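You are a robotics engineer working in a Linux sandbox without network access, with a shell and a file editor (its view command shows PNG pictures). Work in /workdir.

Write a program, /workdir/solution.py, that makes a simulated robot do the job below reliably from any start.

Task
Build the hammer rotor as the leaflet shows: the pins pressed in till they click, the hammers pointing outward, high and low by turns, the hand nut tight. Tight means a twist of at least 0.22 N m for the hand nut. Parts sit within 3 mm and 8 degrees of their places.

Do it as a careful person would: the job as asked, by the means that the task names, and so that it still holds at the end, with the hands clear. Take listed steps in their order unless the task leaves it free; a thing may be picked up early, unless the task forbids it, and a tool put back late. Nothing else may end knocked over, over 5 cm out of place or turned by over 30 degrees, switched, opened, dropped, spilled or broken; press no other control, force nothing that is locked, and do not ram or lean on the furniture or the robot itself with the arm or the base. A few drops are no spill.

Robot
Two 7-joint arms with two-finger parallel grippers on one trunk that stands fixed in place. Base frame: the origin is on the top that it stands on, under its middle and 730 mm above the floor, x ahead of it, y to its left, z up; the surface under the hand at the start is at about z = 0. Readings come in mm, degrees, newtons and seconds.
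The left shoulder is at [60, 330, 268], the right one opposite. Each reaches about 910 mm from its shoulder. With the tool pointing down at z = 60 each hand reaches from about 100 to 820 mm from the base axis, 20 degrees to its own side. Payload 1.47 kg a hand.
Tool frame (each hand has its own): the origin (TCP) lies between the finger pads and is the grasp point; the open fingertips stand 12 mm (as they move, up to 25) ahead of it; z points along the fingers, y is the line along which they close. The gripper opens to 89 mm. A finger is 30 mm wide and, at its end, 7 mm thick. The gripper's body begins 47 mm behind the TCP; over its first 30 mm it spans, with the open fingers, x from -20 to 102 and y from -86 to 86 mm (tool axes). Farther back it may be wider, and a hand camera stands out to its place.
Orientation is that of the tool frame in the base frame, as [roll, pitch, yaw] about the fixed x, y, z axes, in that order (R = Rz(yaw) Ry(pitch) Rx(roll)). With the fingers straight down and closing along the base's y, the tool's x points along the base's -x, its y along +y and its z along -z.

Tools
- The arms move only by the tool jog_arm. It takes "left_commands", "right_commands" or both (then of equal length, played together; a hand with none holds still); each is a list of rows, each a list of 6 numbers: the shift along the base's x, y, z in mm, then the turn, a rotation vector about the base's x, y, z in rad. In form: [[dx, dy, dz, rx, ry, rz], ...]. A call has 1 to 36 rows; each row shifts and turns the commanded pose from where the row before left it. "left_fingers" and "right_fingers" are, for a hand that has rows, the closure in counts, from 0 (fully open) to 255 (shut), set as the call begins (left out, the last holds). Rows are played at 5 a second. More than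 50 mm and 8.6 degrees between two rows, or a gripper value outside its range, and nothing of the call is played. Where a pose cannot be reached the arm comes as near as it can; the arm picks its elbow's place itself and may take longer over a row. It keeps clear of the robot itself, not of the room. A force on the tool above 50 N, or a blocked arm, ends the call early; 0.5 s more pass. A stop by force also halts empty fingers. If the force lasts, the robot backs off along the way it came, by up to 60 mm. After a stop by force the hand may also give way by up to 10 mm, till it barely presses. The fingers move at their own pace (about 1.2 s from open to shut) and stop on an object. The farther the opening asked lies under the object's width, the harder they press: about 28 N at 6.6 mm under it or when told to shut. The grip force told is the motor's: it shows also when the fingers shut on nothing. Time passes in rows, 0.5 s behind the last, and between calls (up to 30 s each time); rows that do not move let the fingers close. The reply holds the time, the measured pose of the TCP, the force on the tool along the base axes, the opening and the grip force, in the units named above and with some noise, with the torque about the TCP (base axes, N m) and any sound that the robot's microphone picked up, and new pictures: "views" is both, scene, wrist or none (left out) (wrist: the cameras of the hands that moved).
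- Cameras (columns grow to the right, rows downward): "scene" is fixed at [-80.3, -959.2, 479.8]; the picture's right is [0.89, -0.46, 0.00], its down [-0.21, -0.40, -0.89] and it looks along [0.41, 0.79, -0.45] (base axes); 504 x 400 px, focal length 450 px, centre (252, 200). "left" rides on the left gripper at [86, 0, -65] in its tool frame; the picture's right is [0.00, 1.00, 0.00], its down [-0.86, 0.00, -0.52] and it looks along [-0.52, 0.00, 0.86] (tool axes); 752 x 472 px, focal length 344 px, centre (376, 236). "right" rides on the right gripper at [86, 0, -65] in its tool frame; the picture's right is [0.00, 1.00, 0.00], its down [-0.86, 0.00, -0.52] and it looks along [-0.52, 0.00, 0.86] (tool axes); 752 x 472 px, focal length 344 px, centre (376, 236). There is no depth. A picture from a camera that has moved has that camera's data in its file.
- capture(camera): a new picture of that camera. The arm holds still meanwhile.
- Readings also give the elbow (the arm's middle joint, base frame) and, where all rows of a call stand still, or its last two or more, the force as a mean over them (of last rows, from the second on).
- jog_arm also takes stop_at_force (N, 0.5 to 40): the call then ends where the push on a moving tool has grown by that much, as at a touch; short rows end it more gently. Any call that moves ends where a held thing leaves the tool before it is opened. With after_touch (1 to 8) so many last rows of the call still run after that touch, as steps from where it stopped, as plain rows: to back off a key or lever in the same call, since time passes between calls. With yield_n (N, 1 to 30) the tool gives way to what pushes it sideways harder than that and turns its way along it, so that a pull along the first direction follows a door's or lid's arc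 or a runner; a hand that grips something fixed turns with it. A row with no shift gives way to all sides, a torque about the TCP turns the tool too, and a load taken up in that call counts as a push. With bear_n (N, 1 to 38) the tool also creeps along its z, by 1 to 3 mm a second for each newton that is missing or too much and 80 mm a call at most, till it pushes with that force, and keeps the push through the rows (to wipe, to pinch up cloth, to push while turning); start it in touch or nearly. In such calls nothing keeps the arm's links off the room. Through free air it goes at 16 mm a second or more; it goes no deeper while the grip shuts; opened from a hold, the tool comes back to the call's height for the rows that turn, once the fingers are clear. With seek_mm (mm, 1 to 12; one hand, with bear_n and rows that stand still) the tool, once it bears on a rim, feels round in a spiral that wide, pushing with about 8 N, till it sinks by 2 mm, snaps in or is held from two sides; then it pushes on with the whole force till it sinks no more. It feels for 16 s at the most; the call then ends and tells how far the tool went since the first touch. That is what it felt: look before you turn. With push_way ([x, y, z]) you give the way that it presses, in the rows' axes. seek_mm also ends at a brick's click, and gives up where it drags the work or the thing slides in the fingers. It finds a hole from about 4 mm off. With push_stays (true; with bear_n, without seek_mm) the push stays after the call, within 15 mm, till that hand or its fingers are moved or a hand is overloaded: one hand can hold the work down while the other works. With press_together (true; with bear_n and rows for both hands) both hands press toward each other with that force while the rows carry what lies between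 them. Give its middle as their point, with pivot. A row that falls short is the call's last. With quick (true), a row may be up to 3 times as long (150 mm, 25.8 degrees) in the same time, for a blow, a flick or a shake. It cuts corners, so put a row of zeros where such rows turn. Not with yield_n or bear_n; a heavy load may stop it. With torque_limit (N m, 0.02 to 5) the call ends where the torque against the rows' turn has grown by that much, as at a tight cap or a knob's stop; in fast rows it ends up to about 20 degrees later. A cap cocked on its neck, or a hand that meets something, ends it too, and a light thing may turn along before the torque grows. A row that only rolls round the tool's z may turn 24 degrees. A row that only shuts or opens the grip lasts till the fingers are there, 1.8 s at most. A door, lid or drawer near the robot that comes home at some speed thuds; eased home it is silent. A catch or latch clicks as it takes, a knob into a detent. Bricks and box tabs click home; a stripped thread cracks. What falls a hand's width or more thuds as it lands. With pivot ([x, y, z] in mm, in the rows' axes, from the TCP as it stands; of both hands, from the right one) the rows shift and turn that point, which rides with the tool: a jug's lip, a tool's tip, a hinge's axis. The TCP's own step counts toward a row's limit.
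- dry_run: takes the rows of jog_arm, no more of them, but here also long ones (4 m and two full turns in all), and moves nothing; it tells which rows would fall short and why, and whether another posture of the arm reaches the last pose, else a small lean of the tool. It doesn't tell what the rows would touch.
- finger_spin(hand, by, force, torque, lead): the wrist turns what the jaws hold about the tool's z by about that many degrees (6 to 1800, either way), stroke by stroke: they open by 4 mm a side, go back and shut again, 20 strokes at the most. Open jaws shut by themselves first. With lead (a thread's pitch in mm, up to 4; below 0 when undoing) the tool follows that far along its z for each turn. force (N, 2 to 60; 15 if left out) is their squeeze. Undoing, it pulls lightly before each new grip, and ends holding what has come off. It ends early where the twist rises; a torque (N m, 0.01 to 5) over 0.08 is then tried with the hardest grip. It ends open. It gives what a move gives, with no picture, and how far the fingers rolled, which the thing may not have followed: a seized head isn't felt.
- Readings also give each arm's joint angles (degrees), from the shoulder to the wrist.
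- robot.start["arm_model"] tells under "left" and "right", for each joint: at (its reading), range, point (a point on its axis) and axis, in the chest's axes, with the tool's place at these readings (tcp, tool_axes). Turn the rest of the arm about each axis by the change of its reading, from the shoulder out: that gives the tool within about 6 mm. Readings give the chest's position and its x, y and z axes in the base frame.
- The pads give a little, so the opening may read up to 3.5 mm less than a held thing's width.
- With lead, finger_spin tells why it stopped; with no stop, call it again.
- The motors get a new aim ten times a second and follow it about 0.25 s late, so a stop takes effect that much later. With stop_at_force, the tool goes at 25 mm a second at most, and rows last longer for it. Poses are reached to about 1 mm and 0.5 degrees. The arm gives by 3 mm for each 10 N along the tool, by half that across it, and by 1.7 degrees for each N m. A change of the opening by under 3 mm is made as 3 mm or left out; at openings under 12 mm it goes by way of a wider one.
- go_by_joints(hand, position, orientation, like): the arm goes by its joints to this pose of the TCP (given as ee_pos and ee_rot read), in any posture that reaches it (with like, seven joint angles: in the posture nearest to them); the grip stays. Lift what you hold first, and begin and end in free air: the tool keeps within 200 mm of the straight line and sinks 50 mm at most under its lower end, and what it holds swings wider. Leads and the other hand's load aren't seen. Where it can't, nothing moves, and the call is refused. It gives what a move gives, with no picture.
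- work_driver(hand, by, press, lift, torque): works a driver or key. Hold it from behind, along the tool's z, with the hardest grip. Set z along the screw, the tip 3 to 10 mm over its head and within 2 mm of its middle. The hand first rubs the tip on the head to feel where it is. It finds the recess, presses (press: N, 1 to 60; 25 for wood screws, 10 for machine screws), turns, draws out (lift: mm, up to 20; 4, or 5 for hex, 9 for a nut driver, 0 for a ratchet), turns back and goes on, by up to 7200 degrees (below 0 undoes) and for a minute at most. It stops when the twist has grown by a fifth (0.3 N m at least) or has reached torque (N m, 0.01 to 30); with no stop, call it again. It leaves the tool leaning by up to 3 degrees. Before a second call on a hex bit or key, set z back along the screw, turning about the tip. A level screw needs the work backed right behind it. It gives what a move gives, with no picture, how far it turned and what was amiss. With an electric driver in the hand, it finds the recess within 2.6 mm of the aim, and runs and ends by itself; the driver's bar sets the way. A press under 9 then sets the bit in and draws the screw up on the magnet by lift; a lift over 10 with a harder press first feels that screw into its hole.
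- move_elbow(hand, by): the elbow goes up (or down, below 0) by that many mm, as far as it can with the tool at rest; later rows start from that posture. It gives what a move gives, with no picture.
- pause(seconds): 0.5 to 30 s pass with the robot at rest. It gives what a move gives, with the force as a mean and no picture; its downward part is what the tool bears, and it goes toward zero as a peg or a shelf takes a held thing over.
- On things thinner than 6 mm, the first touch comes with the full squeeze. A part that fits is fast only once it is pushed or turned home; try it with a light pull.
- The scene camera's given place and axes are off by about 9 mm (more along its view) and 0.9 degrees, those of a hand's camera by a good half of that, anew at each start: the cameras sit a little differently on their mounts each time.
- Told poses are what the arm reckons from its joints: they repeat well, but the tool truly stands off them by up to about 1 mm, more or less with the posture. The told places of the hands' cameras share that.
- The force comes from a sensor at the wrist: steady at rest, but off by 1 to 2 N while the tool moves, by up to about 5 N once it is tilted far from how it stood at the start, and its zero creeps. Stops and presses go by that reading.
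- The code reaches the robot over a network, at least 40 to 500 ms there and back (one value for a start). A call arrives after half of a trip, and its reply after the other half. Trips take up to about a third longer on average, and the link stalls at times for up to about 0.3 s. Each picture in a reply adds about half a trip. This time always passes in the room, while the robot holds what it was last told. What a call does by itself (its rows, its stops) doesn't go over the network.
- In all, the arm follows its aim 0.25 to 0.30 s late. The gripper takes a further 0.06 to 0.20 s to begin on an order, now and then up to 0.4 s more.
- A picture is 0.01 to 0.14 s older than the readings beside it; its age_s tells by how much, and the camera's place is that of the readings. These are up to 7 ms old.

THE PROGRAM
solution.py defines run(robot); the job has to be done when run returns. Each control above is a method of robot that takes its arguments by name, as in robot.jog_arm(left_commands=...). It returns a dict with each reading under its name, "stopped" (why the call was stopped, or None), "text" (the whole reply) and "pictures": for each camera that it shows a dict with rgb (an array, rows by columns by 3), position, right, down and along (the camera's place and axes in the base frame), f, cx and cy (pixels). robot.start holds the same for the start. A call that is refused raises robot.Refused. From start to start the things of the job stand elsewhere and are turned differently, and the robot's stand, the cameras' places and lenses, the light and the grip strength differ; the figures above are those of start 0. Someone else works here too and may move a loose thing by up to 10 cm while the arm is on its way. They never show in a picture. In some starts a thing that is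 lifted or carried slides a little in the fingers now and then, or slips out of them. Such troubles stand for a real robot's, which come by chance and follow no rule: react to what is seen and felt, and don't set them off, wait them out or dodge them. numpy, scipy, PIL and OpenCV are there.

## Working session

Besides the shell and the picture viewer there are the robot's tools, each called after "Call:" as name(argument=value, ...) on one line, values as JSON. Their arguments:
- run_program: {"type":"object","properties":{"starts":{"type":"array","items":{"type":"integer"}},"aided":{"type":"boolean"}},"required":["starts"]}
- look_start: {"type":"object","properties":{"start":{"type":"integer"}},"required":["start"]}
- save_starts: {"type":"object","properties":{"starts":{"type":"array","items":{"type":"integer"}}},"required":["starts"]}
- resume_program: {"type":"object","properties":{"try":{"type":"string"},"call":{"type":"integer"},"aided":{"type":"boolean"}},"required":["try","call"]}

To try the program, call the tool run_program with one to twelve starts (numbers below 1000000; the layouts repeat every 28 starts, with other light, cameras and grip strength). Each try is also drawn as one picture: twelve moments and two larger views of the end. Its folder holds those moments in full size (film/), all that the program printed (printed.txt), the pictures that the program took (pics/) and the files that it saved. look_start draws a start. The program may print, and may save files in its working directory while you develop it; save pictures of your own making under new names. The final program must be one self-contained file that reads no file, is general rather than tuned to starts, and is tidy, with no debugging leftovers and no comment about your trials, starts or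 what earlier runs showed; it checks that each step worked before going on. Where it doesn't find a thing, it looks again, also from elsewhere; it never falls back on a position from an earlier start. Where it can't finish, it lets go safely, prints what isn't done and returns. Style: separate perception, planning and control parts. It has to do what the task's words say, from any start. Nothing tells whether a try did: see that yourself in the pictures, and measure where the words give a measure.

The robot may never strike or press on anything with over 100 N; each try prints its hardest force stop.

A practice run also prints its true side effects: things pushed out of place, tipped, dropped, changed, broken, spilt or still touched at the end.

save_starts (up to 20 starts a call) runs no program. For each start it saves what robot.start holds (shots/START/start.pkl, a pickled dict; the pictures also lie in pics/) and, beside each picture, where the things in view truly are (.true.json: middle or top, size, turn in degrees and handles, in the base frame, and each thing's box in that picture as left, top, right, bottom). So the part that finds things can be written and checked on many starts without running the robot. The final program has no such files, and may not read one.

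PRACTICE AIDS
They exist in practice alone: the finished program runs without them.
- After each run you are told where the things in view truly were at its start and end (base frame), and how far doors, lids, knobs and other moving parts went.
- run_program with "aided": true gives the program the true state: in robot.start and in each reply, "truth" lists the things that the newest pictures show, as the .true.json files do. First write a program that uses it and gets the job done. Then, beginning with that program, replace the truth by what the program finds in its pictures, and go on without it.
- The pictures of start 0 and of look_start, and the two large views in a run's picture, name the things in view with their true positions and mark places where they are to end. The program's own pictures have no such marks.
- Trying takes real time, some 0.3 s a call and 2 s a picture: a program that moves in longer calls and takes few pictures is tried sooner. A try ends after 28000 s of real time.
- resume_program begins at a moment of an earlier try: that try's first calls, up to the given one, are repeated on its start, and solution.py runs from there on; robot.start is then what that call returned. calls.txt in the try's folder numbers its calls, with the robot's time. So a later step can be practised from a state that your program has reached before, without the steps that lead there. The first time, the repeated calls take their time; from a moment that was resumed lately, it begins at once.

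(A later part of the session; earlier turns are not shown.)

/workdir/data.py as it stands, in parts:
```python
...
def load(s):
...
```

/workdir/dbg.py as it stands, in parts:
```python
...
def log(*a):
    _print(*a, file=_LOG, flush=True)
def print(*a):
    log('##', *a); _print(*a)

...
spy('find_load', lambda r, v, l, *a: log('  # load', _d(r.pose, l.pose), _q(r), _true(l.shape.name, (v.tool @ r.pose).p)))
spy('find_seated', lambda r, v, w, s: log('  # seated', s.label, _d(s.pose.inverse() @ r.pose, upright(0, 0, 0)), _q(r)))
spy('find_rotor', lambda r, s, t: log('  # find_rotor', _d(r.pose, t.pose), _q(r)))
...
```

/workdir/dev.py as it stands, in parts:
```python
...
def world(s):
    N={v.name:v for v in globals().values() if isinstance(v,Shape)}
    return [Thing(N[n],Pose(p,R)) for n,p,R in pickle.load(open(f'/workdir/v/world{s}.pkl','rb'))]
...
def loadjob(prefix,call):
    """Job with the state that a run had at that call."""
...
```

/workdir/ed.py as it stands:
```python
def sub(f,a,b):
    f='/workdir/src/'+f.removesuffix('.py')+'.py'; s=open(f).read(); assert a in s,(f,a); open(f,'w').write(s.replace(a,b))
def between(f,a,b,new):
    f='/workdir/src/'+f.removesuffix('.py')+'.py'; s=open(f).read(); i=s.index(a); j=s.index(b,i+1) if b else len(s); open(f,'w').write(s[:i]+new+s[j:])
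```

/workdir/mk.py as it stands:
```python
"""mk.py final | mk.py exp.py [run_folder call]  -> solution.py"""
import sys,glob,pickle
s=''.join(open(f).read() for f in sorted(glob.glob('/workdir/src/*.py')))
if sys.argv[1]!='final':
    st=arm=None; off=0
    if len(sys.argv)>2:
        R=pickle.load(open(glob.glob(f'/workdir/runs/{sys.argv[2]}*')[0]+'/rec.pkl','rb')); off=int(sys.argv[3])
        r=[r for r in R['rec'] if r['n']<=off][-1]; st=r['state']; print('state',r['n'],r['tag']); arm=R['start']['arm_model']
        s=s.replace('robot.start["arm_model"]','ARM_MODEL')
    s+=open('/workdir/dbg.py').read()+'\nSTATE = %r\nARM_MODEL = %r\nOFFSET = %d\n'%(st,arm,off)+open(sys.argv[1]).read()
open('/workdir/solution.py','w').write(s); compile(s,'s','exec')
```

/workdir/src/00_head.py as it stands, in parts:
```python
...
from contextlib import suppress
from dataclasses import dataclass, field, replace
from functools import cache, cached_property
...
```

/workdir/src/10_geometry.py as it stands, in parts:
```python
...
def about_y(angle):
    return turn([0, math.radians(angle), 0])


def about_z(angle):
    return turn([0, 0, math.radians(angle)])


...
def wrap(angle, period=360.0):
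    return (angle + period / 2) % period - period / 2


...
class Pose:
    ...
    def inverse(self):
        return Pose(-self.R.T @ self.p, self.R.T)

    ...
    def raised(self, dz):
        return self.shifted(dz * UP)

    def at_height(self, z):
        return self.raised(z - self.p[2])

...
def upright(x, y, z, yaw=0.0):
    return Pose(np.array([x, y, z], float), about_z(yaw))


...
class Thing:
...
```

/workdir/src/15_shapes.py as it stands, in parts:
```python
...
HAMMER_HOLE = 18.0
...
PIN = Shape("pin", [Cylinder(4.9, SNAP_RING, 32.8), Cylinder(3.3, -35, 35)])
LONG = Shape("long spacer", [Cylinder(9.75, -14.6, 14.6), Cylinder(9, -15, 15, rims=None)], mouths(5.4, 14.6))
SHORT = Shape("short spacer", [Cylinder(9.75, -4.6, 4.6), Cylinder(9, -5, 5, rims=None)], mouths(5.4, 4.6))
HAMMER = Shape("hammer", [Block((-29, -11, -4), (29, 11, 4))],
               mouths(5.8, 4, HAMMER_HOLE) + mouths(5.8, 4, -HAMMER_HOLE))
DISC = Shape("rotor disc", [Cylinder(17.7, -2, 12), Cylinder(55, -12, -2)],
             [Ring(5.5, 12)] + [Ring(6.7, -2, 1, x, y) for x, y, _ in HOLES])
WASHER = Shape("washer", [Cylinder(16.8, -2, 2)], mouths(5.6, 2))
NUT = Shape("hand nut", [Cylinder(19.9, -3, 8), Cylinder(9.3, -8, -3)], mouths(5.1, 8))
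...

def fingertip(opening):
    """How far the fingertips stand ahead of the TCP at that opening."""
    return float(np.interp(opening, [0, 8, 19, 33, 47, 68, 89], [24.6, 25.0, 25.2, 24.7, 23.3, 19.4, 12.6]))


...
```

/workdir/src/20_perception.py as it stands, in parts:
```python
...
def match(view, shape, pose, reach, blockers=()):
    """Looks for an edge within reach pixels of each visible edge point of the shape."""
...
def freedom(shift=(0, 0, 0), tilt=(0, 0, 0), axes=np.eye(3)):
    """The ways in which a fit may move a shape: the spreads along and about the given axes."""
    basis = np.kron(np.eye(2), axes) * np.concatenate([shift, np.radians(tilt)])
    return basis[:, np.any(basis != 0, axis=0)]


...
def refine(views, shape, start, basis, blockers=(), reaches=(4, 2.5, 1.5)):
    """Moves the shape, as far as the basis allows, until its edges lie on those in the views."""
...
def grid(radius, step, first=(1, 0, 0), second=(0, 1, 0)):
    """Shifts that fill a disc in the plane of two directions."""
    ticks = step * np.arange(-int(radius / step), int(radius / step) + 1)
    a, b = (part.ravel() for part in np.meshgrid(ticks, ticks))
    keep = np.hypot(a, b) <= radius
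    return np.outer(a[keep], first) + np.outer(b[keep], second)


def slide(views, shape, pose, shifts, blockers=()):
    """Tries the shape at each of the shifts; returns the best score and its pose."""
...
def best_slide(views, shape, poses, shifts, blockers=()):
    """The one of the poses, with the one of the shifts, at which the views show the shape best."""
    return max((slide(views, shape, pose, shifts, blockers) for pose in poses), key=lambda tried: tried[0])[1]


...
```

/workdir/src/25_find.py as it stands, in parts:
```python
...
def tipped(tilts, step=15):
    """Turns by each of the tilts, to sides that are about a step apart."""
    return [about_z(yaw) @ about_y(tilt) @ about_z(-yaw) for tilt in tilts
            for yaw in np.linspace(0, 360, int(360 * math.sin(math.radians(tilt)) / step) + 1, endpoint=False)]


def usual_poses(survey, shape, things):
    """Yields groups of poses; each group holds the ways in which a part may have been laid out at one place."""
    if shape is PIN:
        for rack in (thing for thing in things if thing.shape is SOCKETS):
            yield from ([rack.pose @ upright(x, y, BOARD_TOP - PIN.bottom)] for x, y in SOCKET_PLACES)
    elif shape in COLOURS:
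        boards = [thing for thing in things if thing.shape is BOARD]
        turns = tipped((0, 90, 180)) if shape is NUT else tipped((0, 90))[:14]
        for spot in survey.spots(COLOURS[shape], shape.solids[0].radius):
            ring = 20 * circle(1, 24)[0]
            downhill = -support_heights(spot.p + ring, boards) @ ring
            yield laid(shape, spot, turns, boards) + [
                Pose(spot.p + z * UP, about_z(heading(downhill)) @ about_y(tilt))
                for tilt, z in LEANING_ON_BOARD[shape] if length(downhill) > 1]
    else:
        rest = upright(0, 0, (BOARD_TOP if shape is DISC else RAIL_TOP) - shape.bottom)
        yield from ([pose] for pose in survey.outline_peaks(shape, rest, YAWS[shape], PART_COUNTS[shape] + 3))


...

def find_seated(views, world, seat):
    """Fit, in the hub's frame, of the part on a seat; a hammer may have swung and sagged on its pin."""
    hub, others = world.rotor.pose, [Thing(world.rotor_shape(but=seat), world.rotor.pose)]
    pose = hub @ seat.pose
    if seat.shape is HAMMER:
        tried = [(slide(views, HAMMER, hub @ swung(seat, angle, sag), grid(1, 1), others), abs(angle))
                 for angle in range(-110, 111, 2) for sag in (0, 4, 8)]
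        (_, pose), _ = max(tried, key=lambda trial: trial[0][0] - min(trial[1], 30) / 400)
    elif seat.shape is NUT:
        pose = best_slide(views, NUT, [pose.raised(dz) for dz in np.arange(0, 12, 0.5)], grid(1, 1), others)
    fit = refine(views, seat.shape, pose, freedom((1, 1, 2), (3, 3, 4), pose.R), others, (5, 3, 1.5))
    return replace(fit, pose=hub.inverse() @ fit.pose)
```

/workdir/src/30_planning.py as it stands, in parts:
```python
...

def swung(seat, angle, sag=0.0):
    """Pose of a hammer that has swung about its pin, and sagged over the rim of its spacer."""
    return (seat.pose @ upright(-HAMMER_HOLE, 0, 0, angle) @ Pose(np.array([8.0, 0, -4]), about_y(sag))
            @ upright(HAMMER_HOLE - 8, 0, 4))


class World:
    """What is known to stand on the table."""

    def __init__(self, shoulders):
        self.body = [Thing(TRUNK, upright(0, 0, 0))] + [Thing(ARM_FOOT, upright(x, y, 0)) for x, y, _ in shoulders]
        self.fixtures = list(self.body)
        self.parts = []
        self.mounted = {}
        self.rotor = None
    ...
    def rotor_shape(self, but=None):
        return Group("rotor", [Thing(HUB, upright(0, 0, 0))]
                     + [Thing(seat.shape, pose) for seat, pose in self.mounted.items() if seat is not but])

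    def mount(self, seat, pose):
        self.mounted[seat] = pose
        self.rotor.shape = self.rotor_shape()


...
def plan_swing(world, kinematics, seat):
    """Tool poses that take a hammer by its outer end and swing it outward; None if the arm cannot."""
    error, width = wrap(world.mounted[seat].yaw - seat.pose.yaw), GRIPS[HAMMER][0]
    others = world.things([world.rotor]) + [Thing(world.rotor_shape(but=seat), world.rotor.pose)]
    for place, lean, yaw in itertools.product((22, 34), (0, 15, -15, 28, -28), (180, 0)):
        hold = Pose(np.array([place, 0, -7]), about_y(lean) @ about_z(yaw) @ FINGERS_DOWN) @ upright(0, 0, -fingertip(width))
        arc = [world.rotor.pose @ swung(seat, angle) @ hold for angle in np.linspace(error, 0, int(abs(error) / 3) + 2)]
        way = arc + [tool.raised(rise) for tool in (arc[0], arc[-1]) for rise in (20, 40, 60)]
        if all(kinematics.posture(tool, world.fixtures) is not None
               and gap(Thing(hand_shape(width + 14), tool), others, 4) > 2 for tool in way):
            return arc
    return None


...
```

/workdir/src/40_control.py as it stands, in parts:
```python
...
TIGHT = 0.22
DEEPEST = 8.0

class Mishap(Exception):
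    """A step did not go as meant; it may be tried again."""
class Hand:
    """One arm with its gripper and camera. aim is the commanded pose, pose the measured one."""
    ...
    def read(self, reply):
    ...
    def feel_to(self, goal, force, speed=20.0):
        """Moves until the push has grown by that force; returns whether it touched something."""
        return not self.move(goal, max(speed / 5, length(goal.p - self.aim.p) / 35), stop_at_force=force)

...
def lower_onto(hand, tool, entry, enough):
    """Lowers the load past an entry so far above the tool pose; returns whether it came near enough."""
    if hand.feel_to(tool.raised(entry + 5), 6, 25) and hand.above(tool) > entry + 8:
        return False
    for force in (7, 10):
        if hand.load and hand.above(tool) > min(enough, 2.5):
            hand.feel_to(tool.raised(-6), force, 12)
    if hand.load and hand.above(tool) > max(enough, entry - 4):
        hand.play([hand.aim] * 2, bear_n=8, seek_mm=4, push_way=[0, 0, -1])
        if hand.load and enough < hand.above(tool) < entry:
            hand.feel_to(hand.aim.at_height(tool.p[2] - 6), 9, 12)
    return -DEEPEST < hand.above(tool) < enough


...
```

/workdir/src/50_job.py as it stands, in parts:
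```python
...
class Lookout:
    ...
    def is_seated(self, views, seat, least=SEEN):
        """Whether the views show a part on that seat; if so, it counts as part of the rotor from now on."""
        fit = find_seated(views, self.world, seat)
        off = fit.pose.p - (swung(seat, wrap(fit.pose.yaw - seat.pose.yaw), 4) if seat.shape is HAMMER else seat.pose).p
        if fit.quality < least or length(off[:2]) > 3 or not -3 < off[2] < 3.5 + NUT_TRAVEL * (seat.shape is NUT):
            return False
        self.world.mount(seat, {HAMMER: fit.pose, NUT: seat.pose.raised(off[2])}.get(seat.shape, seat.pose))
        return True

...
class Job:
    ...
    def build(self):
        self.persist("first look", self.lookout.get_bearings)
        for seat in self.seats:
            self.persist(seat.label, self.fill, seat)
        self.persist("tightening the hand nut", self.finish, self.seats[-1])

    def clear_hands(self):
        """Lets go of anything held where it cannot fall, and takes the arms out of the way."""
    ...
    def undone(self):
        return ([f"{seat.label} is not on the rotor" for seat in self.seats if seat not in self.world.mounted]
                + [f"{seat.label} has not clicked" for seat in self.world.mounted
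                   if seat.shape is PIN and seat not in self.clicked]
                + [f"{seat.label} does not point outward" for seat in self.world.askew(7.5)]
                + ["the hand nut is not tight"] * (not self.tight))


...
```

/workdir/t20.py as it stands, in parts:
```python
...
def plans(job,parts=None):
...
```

```bash
cd /workdir && cat > t31.py <<'E'
from t20 import *
import os
for run in sorted(glob.glob('runs/021_*')+glob.glob('runs/024_*')):
    run=os.path.basename(run)
    R=pickle.load(open(f'runs/{run}/rec.pkl','rb'))['rec']
    n=[r['n'] for r in R if r['tag']=='done first look']
    if not n: continue
    job=loadjob(run,n[0]); t=time.time()
    job.world.parts=[p for p in job.world.parts if p.shape is not PIN]
    print(run,int(run[9:])%28,plans(job),'%.0f'%(time.time()-t),flush=True)
E
timeout 570 python3 t31.py
```

```text
021_start114 2 long  [543, 289, 9] T90 Rl35 1s; long  [365, 338, 9] T90 Rl35 2s; short [82, 234, 5] T0 Rr10 10s 20
021_start115 3 long  [532, 273, 10] T90 Rl35 1s; long  [530, 168, 9] T90 Rliel4 1s; short [209, 324, 10] T42 Rl34 1s 11
021_start116 4 long  [545, 115, 9] T90 Rr35 3s 11
021_start117 5 short [210, 86, 10] T44 Rr14 1s; long  [339, -95, 10] T90 Rl35 3s 12
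021_start118 6 short [166, 389, 5] T0 Rl25 8s; long  [536, 384, 9] T90 Rliel0 1s 19
021_start119 7 long  [483, 337, 10] T90 Rl35 1s 11
021_start120 8 long  [518, 296, 9] T90 Rl35 5s 14
021_start121 9 short [281, 20, 5] T0 Rr0 3s; long  [447, 8, 10] T90 Rr35 3s 15
021_start122 10 short [209, 69, 10] T37 Rr0 1s 10
021_start123 11 long  [402, 281, 10] T90 Rr35 1s 11
021_start131 19 long  [489, 215, 9] T90 Rr34 1s; long  [460, 103, 9] T90 Rr34 3s; long  [451, 396, 9] T90 Rl34 2s 17
021_start137 25 washe [842, 0, 16] T0 Rl35 6s; hand  [879, 109, 16] T0 Rl35 6s; hamme [800, -110, 19] T0 Rr14 2s; hamme [856, -110, 19] T0 Rr29 2s; long  [113, 187, 10] T90 Rlier14 2s; short [107, -113, 10] T40 Rl19 1s 23
024_start142 2 long  [542, 289, 9] T90 Rl34 1s; short [81, 234, 5] T0 Rr10 8s; long  [365, 338, 10] T90 Rl35 1s 17
024_start150 10 short [209, 69, 10] T38 Rr0 1s 8
024_start152 12 long  [483, 401, 10] T90 Rl35 2s; short [210, 361, 10] T39 Rl30 1s 10
024_start153 13 short [299, 118, 10] T90 Rr10 1s 10
024_start154 14 long  [378, 402, 10] T90 Rr35 3s; long  [544, 143, 9] T90 Rr50 11s; short [207, 250, 9] T36 Rr5 1s 20
024_start155 15 long  [538, 67, 9] T90 Rl34 3s 12
024_start156 16 long  [541, 152, 10] T90 Rl35 1s; short [264, -81, 8] T25 Rl19 1s 12
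024_start157 17  9
024_start158 18 short [307, 125, 10] T40 Rr19 1s; long  [494, 106, 9] T90 Rl34 3s; long  [426, 113, 9] T90 Rl54 12s; short [209, 320, 10] T41 Rl35 1s 24
024_start159 19 long  [488, 216, 9] T90 Rr35 1s; long  [450, 398, 10] T90 Rl35 2s; long  [459, 105, 10] T90 Rr35 3s 17
024_start160 20 long  [546, 92, 10] T90 Rr35 3s 13
024_start165 25 washe [842, 1, 20] T0 Rl35 6s; hamme [802, -109, 19] T0 Rr14 1s; hamme [858, -110, 19] T0 Rr29 2s; hand  [880, 112, 16] T0 Rl35 5s; long  [115, 189, 9] T90 Rlier14 1s; short [108, -112, 9] T36 Rl19 1s 21
```

```bash
cd /workdir && cat src/20_perception*; python3 - <<'E'
import re,glob,ast,collections
s=''.join(open(f).read() for f in sorted(glob.glob('/workdir/src/*.py')))
t=ast.parse(s)
defs=set()
for n in ast.walk(t):
    if isinstance(n,(ast.FunctionDef,ast.ClassDef)): defs.add(n.name)
    if isinstance(n,ast.Name) and isinstance(n.ctx,ast.Store): defs.add(n.id)
    if isinstance(n,ast.Attribute) and isinstance(n.ctx,ast.Store): defs.add(n.attr)
    if isinstance(n,ast.alias): defs.add(n.asname or n.name)
    if isinstance(n,ast.arg): defs.add(n.arg)
c=collections.Counter(re.findall(r'\w+',s))
print([d for d in defs if c[d]<2])
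print(max(len(l) for l in s.split('\n')), sum(len(l)>120 for l in s.split('\n')))
E
```

```text
# ======================================================================================
# Perception: cameras, fitting shapes to the edges in pictures, finding things
# ======================================================================================

# From the logarithms of red, green and blue to lightness, warmth and greenness, kept as 16-bit integers.
TONES = np.array([[1 / 3, 1 / 3, 1 / 3], [0.7, 0, -0.7], [-0.35, 0.7, -0.35]])
TONE_UNIT = 4096


def edge_directions(image, grain=None):
    """Doubled-angle gradient directions, near 1 long on edges and near 0 on grain; and that grain."""
    gx = cv2.Sobel(image, cv2.CV_32F, 1, 0, scale=1 / 8 / TONE_UNIT)
    gy = cv2.Sobel(image, cv2.CV_32F, 0, 1, scale=1 / 8 / TONE_UNIT)
    xx, yy, xy = (cv2.transform(a * b, np.ones((1, 3))) for a, b in ((gx, gx), (gy, gy), (gx, gy)))
    grain = grain or max(math.sqrt(np.percentile((xx + yy)[::3, ::3], 35)), 0.004)
    norm = xx + yy + (2.5 * grain) ** 2
    return cv2.merge([(xx - yy) / norm, 2 * xy / norm]), grain


class Mount:
    """How a hand camera truly differs from its told place: a shift and a turn in its own axes."""

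    def __init__(self):
        self.error = upright(0, 0, 0)
        self.known = False


class View:
    """One picture of a hand camera, with the pose and the opening of that hand."""

    def __init__(self, picture, mount, tool, opening):
        self.told = Pose(np.array(picture["position"], float), Rotation.from_matrix(
            np.column_stack([picture["right"], picture["down"], picture["along"]])).as_matrix())
        self.focal, self.centre = picture["f"], np.array([picture["cx"], picture["cy"]]) - 0.5
        self.mount, self.tool, self.opening = mount, tool, opening
        self.fingers = Thing(finger_shape(opening), tool)
        rgb = cv2.GaussianBlur(np.asarray(picture["rgb"], np.float32)[..., :3], (0, 0), 0.8)
        self.size = np.array(rgb.shape[1::-1])
        self.tones = cv2.transform(np.log(rgb + 25), TONE_UNIT * TONES).astype(np.int16)
        direction, self.grain = edge_directions(self.tones)
        self.direction = (128.5 + 127 * direction).astype(np.uint8)

    @property
    def camera(self):
        return self.told @ self.mount.error

    def project(self, points):
        local = self.camera.into(points)
        return self.centre + self.focal * local[..., :2] / np.maximum(local[..., 2:], 1.0)

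    def ray(self, pixels):
        """Directions in the base frame in which those pixels look."""
        plane = (np.asarray(pixels, float) - self.centre) / self.focal
        return np.concatenate([plane, np.ones_like(plane[..., :1])], -1) @ self.camera.R.T

    def on_level(self, pixels, z):
        """Points at height z that those pixels show."""
        ray, eye = self.ray(pixels), self.camera.p
        return eye + ray * ((z - eye[2]) / np.minimum(ray[..., 2:], -1e-3))

    def inside(self, pixels, border=3):
        return np.all((pixels >= border) & (pixels < self.size - 1 - border), axis=-1)

    def silhouette(self, thing):
        """Mask of the pixels that the thing covers."""
        mask = np.zeros(self.tones.shape[:2], np.uint8)
        for solid in thing.shape.solids:
            points = thing.pose.out(solid.surface())
            points = points[self.camera.into(points)[:, 2] > 10]
            if len(points) > 2:
                cv2.fillConvexPoly(mask, cv2.convexHull(self.project(points).round().astype(np.int32)), 1)
        return mask > 0

    def free_of_fingers(self):
        return ~self.silhouette(Thing(finger_shape(self.opening, 2.5 if self.mount.known else 9), self.tool))

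    def colours(self):
        """Lightness, warmth and greenness as logarithms, with the table top at zero."""
        rgb = np.exp(cv2.transform(self.tones.astype(np.float32), np.linalg.inv(TONE_UNIT * TONES))) - 25
        red, green, blue = cv2.split(np.log(cv2.GaussianBlur(rgb, (0, 0), 0.6) + 4))
        colours = cv2.merge([(red + green + blue) / 3, red - blue, green - (red + blue) / 2])
        seen = colours[::3, ::3][self.free_of_fingers()[::3, ::3]]
        seen = seen[seen[:, 0] > np.median(seen[:, 0]) - 0.6]
        low, high = np.percentile(seen[:, 1], [72, 92])
        return colours - np.median(seen[(seen[:, 1] >= low) & (seen[:, 1] <= high)], 0)

    def outline(self, shape, pose, blockers=()):
        """Visible edge points of a shape: in its own frame, as pixels, and their normals in the picture."""
        eye = self.camera.p
        local, tangent = shape.edges(pose.into(eye))
        points = pose.out(local)
        pixels, ahead = self.project(np.stack([points, pose.out(local + 0.5 * tangent)]))
        keep = self.inside(pixels)
        sight = pose.p - eye
        for other in (self.fingers, *blockers):
            along = np.clip((other.pose.p - eye) @ sight / (sight @ sight), 0, 1)
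            if keep.any() and length(eye + along * sight - other.pose.p) < other.shape.extent + shape.extent:
                keep &= ~other.hides(points, eye)
        step = (ahead - pixels)[keep]
        normals = step[:, ::-1] * [1, -1] / np.maximum(np.linalg.norm(step, axis=1, keepdims=True), 1e-9)
        return local[keep], pixels[keep], normals


def sample(image, pixels):
    """Bilinear samples of an image at a two-dimensional array of pixels."""
    samples = cv2.remap(image, pixels.astype(np.float32), None, cv2.INTER_LINEAR, borderMode=cv2.BORDER_REPLICATE)
    return samples.astype(np.float32)


def agreement(view, pixels, normals):
    """From -1 to 1: how well the picture's edges at those pixels run across those normals."""
    double = np.stack([normals[:, 0] ** 2 - normals[:, 1] ** 2, 2 * normals[:, 0] * normals[:, 1]], 1)
    return ((sample(view.direction, pixels) - 128) * (double / 127).astype(np.float32)).sum(-1)


@dataclass
class Matches:
    """Edge points of a shape and where one view shows them."""
    view: View
    local: np.ndarray
    normals: np.ndarray
    found: np.ndarray
    weights: np.ndarray

    def misses(self, pose):
        return ((self.view.project(pose.out(self.local)) - self.found) * self.normals).sum(1)


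def match(view, shape, pose, reach, blockers=()):
    """Looks for an edge within reach pixels of each visible edge point of the shape."""
    local, pixels, normals = view.outline(shape, pose, blockers)
    if len(local) < 6:
        return None
    offsets = np.arange(-reach - 1, reach + 1.01, 0.5)
    profile = sample(view.tones, pixels[:, None] + offsets[:, None] * normals[:, None])
    slope = np.linalg.norm(profile[:, 2:] - profile[:, :-2], axis=2)
    left, middle, right, offsets = slope[:, :-2], slope[:, 1:-1], slope[:, 2:], offsets[2:-2]
    aligned = np.maximum(agreement(view, pixels + offsets[:, None, None] * normals, normals).T, 0)
    merit = ((middle >= left) & (middle > right)) * np.sqrt(middle) * aligned * np.exp(-(offsets / reach) ** 2)
    best = (np.arange(len(local)), merit.argmax(1))
    bend = np.minimum(left[best] - 2 * middle[best] + right[best], -1e-9)
    offset = offsets[best[1]] + np.clip(0.25 * (left[best] - right[best]) / bend, -0.3, 0.3)
    return Matches(view, local, normals, pixels + offset[:, None] * normals, aligned[best] * (merit[best] > 0))


def solve(misses, weights, start, scale, rounds=3):
    """Robust Gauss-Newton fit; the unknowns are scaled to a prior of mean 0 and spread 1."""
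    x = np.array(start, float)
    for _ in range(rounds):
        miss = misses(x)
        slopes = np.stack([(misses(x + step) - miss) / 1e-3 for step in 1e-3 * np.eye(len(x))], 1)
        trust = weights / (1 + (miss / scale) ** 2) ** 2
        x -= np.linalg.solve(slopes.T @ (slopes * trust[:, None]) + np.eye(len(x)), slopes.T @ (trust * miss) + x)
    return x


def freedom(shift=(0, 0, 0), tilt=(0, 0, 0), axes=np.eye(3)):
    """The ways in which a fit may move a shape: the spreads along and about the given axes."""
    basis = np.kron(np.eye(2), axes) * np.concatenate([shift, np.radians(tilt)])
    return basis[:, np.any(basis != 0, axis=0)]


@dataclass
class Fit:
    pose: Pose
    quality: float = 0.0
    points: int = 0


def judge(views, shape, pose, blockers=()):
    """Quality, from 0 to 1, with which the views show the shape at that pose."""
    matches = [m for view in views if (m := match(view, shape, pose, 2.0, blockers))]
    if not matches:
        return Fit(pose)
    hits = np.concatenate([m.weights * np.exp(-0.5 * (m.misses(pose) / 0.9) ** 2) for m in matches])
    return Fit(pose, float(hits.mean()), len(hits))


def refine(views, shape, start, basis, blockers=(), reaches=(4, 2.5, 1.5)):
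    """Moves the shape, as far as the basis allows, until its edges lie on those in the views."""
    x = np.zeros(basis.shape[1])
    for reach in reaches:
        matches = [m for view in views if (m := match(view, shape, start.twisted(basis @ x), reach, blockers))]
        if not matches:
            return Fit(start)

        def misses(x, matches=matches):
            pose = start.twisted(basis @ x)
            return np.concatenate([m.misses(pose) for m in matches])

        x = solve(misses, np.concatenate([m.weights for m in matches]), x, 0.8 * reach)
    return judge(views, shape, start.twisted(basis @ x), blockers)


def grid(radius, step, first=(1, 0, 0), second=(0, 1, 0)):
    """Shifts that fill a disc in the plane of two directions."""
    ticks = step * np.arange(-int(radius / step), int(radius / step) + 1)
    a, b = (part.ravel() for part in np.meshgrid(ticks, ticks))
    keep = np.hypot(a, b) <= radius
    return np.outer(a[keep], first) + np.outer(b[keep], second)


def slide(views, shape, pose, shifts, blockers=()):
    """Tries the shape at each of the shifts; returns the best score and its pose."""
    total, count = np.zeros(len(shifts)), 0
    for view in views:
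        local, _, normals = view.outline(shape, pose, blockers)
        thin = len(local) // 120 + 1
        if len(local) >= 6:
            pixels = view.project(pose.out(local[::thin]) + shifts[:, None])
            total += (agreement(view, pixels, normals[::thin]) * view.inside(pixels)).sum(1)
            count += pixels.shape[1]
    best = total.argmax()
    return total[best] / (count + 10), pose.shifted(shifts[best])


def best_slide(views, shape, poses, shifts, blockers=()):
    """The one of the poses, with the one of the shifts, at which the views show the shape best."""
    return max((slide(views, shape, pose, shifts, blockers) for pose in poses), key=lambda tried: tried[0])[1]


def hub_in_view(view, guess, radius=24):
    """The hub as one view shows it, left free to make up for the errors of that camera's mount."""
    pose = best_slide([view], HUB, [guess.raised(dz) for dz in (-10, -5, 0, 5, 10)], grid(radius, 1.2))
    return refine([view], HUB, pose, freedom((10, 10, 10), (2, 2, 5)), reaches=(6, 4, 2.5, 1.5))


def calibrate(views, guess):
    """Sets the mount of one camera from its views of the bare hub; returns the hub's pose or None."""
    mount = views[0].mount
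    fits = [hub_in_view(view, guess) for view in views]
    if min(fit.quality for fit in fits) < 0.45:
        return None
    matches = [match(view, HUB, fit.pose, 1.5) for view, fit in zip(views, fits)]
    weights = np.concatenate([m.weights for m in matches])
    before, mount_basis, hub_basis = mount.error, freedom((8, 8, 8), (1, 1, 1)), freedom((20, 20, 0), (0, 0, 10))

    def misses(x):
        mount.error, hub = before.twisted(mount_basis @ x[:6]), guess.twisted(hub_basis @ x[6:9])
        return np.concatenate([m.misses(hub.shifted(0.05 * play)) for m, play in zip(matches, x[9:].reshape(-1, 3))])

    x = np.zeros(9 + 3 * len(views))
    for scale in (40, 4, 1.2):
        x = solve(misses, weights, x, scale)
    misses(x)
    hub = guess.twisted(hub_basis @ x[6:9])
    if max(np.median(np.abs(m.misses(hub))) for m in matches) > 1.2:
        mount.error = before
        return None
    mount.known = True
    return hub


['field', '__matmul__']
132 29
```

```bash
cd /workdir && cat lows.py; cat > t32.py <<'E'
import re,glob,collections,sys
import numpy as np
S=collections.defaultdict(list)
for f in sorted(glob.glob(f'runs/{sys.argv[1]}*/log.txt')):
    L=open(f).read().split('\n'); lab=None
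    for i,l in enumerate(L):
        m=re.match(r'== mark \d+ holding (.*?) ?\d? cpu',l)
        if m: lab=m.group(1)
        if l.startswith('  # lowered True'):
            p=L[i-1]; F=eval(re.search(r' F (\[.*?\])',p).group(1)); z=float(re.search(r'([-\d.]+) *\] entry',l).group(1)); e=l.split('entry')[1]
            S[lab+e].append((z,F[2],'STOP' in p,f[5:17],p.split()[0]))
for k,v in S.items():
    z=np.array([x[0] for x in v]); F=np.array([x[1] for x in v])
    print(k,len(v),'z %.1f %.1f %.1f'%(z.min(),np.median(z),z.max()),'F %.1f %.1f %.1f'%(F.min(),np.median(F),F.max()),'nostop',[x for x in v if not x[2]][:6])
E
python3 t32.py 024; for d in runs/024_*; do n=$(basename $d); ./lg $n | grep -B8 "nut withstood" | grep -E "find_rotor" | cut -c1-100; done
```

```text
import sys,glob,re
tot=0
for d in sorted(glob.glob(f'runs/{sys.argv[1]}*')):
    cur=None
    for l in open(d+'/log.txt'):
        if 'holding' in l: cur=[]; lab=re.search(r'holding (.*) cpu',l)[1]; e=''
        elif cur is not None:
            m=re.search(r"'(stop_at_force|bear_n)': (\d+).*?\} \[[^,]+, [^,]+, ([\d.]+)\].*? F \[([^\]]+)\]",l)
            if '# load' in l: cur=[]; e=l.split('TRUE-est')[-1].strip()
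            if '# track rotor' in l: e+=' R'+l.split('TRUE-est')[-1].strip()[:16]
            if m and m[2]!='6': cur.append('%s%s:%s%s'%(m[1][0]*(m[1][0]=='b'),m[2],m[3],'' if 'STOP' in l else '-'))
            if '# lowered' in l and 'pin' not in lab:
                tot+=1
                if len(cur)>1 or 'False' in l: print(d[-3:],lab,' '.join(cur),l.strip()[10:],e)
print(tot)
pin 8.0 48 z -3.1 0.2 2.3 F -3.3 -0.8 8.6 nostop [(0.3, 8.6, False, '024_start150', '151'), (0.2, 7.6, False, '024_start153', '136'), (-2.3, 8.0, False, '024_start155', '116'), (-0.2, 8.1, False, '024_start158', '104'), (-1.9, 8.0, False, '024_start160', '120')]
lower spacer 58.0 48 z -0.7 0.0 1.4 F -0.2 0.8 2.0 nostop []
hammer 48.0 24 z -0.4 0.0 0.3 F -0.8 0.5 2.3 nostop []
hammer 28.0 24 z -0.5 0.0 1.3 F 0.0 0.6 1.4 nostop []
upper spacer 40.0 24 z -0.5 0.1 1.4 F 0.4 0.9 3.0 nostop []
upper spacer 20.0 23 z -1.6 -0.2 0.9 F 0.5 0.9 8.2 nostop [(-1.6, 8.2, False, '024_start155', '393')]
rotor disc 39.6 11 z -1.0 -0.1 0.5 F -2.1 -1.9 -1.2 nostop []
washer 15.6 11 z -0.6 0.3 1.0 F 0.3 0.8 1.3 nostop []
hand nut 2.6 11 z -1.0 -0.1 1.3 F 0.1 0.6 1.1 nostop []
  # find_rotor [-0.4  0.3  0. ] [ 0.   0.  -7.9] q0.62 n1925
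  # find_rotor [-0.3  0.1  0. ] [ 0.   0.  -2.5] q0.56 n2027
  # find_rotor [-0.2  0.1  0. ] [ 0.   0.  -0.3] q0.55 n2029
  # find_rotor [ 0.2 -0.1  0. ] [0.  0.  0.1] q0.55 n2029
  # find_rotor [ 1.  -1.4  0. ] [ 0.   0.  -7.9] q0.63 n1942
  # find_rotor [-1.4  0.4  0. ] [ 0.   0.  -6.7] q0.60 n1997
  # find_rotor [0.9 1.1 0. ] [ 0.   0.  -9.6] q0.58 n1937
  # find_rotor [-0.9 -0.1  0. ] [ 0.   0.  -8.3] q0.59 n1879
  # find_rotor [-0.3  1.3  0. ] [ 0.  0. -4.] q0.59 n1969
  # find_rotor [-0.6  0.9  0. ] [ 0.   0.  -3.5] q0.54 n2005
  # find_rotor [-0.  0.  0.] [ 0.   0.  -2.2] q0.60 n1959
```

```bash
cd /workdir && python3 - <<'E'
from ed import *
sub('00_head','dataclass, field, replace','dataclass, replace')
sub('40_control','DEEPEST = 8.0','DEEPEST = 7.0')
sub('40_control','hand.feel_to(tool.raised(-6), force, 12)','hand.feel_to(tool.raised(-DEEPEST - 3), force, 12)')
sub('40_control','hand.aim.at_height(tool.p[2] - 6), 9, 12','hand.aim.at_height(tool.p[2] - DEEPEST - 3), 9, 12')
between('30_planning','def swung(','class World','')
sub('15_shapes','''def fingertip(opening):''','''def swung(hammer, angle, sag=0.0):
    """Pose of a hammer once it has swung about its pin, and sagged over the rim of its spacer."""
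    return (hammer @ upright(-HAMMER_HOLE, 0, 0, angle) @ Pose(np.array([8.0, 0, -4]), about_y(sag))
            @ upright(HAMMER_HOLE - 8, 0, 4))


def fingertip(opening):''')
sub('30_planning','swung(seat, angle)','swung(seat.pose, angle)')
between('25_find','def find_seated(',None,'''def find_seated(views, part, rotor):
    """Fit, in the hub's frame, of a part on its seat; a hammer may have swung and sagged on its pin."""
    pose, others = rotor.pose @ part.pose, [rotor]
    if part.shape is HAMMER:
        tried = [(slide(views, HAMMER, swung(pose, angle, sag), grid(1, 1), others), abs(angle))
                 for angle in range(-110, 111, 2) for sag in (0, 4, 8)]
        (_, pose), _ = max(tried, key=lambda trial: trial[0][0] - min(trial[1], 30) / 400)
    elif part.shape is NUT:
        pose = best_slide(views, NUT, [pose.raised(dz) for dz in np.arange(0, 12, 0.5)], grid(1, 1), others)
    fit = refine(views, part.shape, pose, freedom((1, 1, 2), (3, 3, 4), pose.R), others, (5, 3, 1.5))
    return replace(fit, pose=rotor.pose.inverse() @ fit.pose)


''')
sub('50_job','''        fit = find_seated(views, self.world, seat)
        off = fit.pose.p - (swung(seat, wrap(fit.pose.yaw - seat.pose.yaw), 4) if seat.shape is HAMMER else seat.pose).p
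''','''        fit = find_seated(views, Thing(seat.shape, seat.pose), self.world.rotor_without(seat))
        place = swung(seat.pose, wrap(fit.pose.yaw - seat.pose.yaw), 4) if seat.shape is HAMMER else seat.pose
        off = fit.pose.p - place.p
''')
sub('30_planning','''    def mount(self, seat, pose):''','''    def rotor_without(self, seat):
        return Thing(self.rotor_shape(but=seat), self.rotor.pose)

    def mount(self, seat, pose):''')
sub('30_planning','[Thing(world.rotor_shape(but=seat), world.rotor.pose)]','[world.rotor_without(seat)]')
sub('25_find','''        turns = tipped((0, 90, 180)) if shape is NUT else tipped((0, 90))[:14]
''','''        lying = [about_z(yaw) @ about_y(90) for yaw in range(0, 360 if shape is NUT else 180, 15)]
        turns = tipped((0, 180) if shape is NUT else (0,)) + lying
''')
E
sed -i "s/spy('find_seated', lambda r, v, w, s: log('  # seated', s.label,/spy('find_seated', lambda r, v, s, w: log('  # seated', s.shape.name, round(s.pose.yaw),/" dbg.py
cat full2.py; cat > full3.py <<'E'
def main(job):
    import random
    rnd = random.Random(int(abs(job.hands[0].pose.p.sum() * 10) + job.hands[0].robot.start['pictures']['scene']['rgb'][::40, ::40].sum()))
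    W = {PIN: 1, LONG: .5, SHORT: .5, HAMMER: 1, DISC: 2, WASHER: 8, NUT: 8}
    drops = rnd.choices(job.seats, [W[s.shape] for s in job.seats], k=4)
    soft = [rnd.choice(job.seats[:4])]
    line_up, play, press_pin = Job.line_up, Hand.play, Job.press_pin
    armed = []
    def lu(self, hand, seat):
        if seat in drops:
            drops.remove(seat); armed.append(seat)
        return line_up(self, hand, seat)
    def pl(self, poses, opening=None, **k):
        if armed and self.load and len(poses) > 3:
            seat = armed.pop(); n = rnd.randrange(1, len(poses) - 2)
            if not play(self, poses[:n]): return False
            play(self, poses[n:n + 3], self.opening + 8); self.load = None
            log('## dropped', seat.label, n, len(poses), poses[n].p.round(), 'rotor', job.world.rotor.pose.p.round())
            raise Mishap('injected')
        return play(self, poses, opening, **k)
    def pp(self, hand, seat, forces):
        if seat in soft and not hand.heard_click:
            soft.remove(seat); log('## not pressed', seat.label); return
        press_pin(self, hand, seat, forces)
    Job.line_up, Hand.play, Job.press_pin = lu, pl, pp
    try:
        job.build(); print('built')
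    except Mishap as m:
        print(m, job.undone())
    job.clear_hands()
E
python3 mk.py full3.py; python3 -c "
for l in (0,1,20,21,22,23,24,26,27,3,4,5): print(196+l,end=',')"
```

```text
def main(job):
    try:
        job.build(); print('built')
        w=job.world; rng=np.random.default_rng(int(abs(w.rotor.pose.p[0])*100))
        for seat in rng.permutation([s for s in w.mounted if s.shape is HAMMER])[:2]:
            w.mount(seat,swung(seat,rng.choice([-1,1])*rng.uniform(10,45)))
            for hand in job.crew.nearest_first(w.rotor.pose.p):
                arc=plan_swing(w,hand.kinematics,seat)
                if arc and job.crew.go(hand,arc[-1].at_height(150),36,[arc[-1],arc[0]]):
                    hand.feel_to(arc[-1],5,25); hand.set_opening(24); hand.play(arc[::-1]); hand.set_opening(36); hand.move(hand.aim.at_height(150)); log('## pushed',seat.label); break
            else: log('## no swing',seat.label)
        for s in [s for s in w.mounted if s.shape is HAMMER]: w.mount(s,s.pose)
        job.persist('again',job.finish,job.seats[-1])
    except Mishap as m:
        print(m, job.undone()[:2])
    job.clear_hands()
196,197,216,217,218,219,220,222,223,199,200,201,
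```

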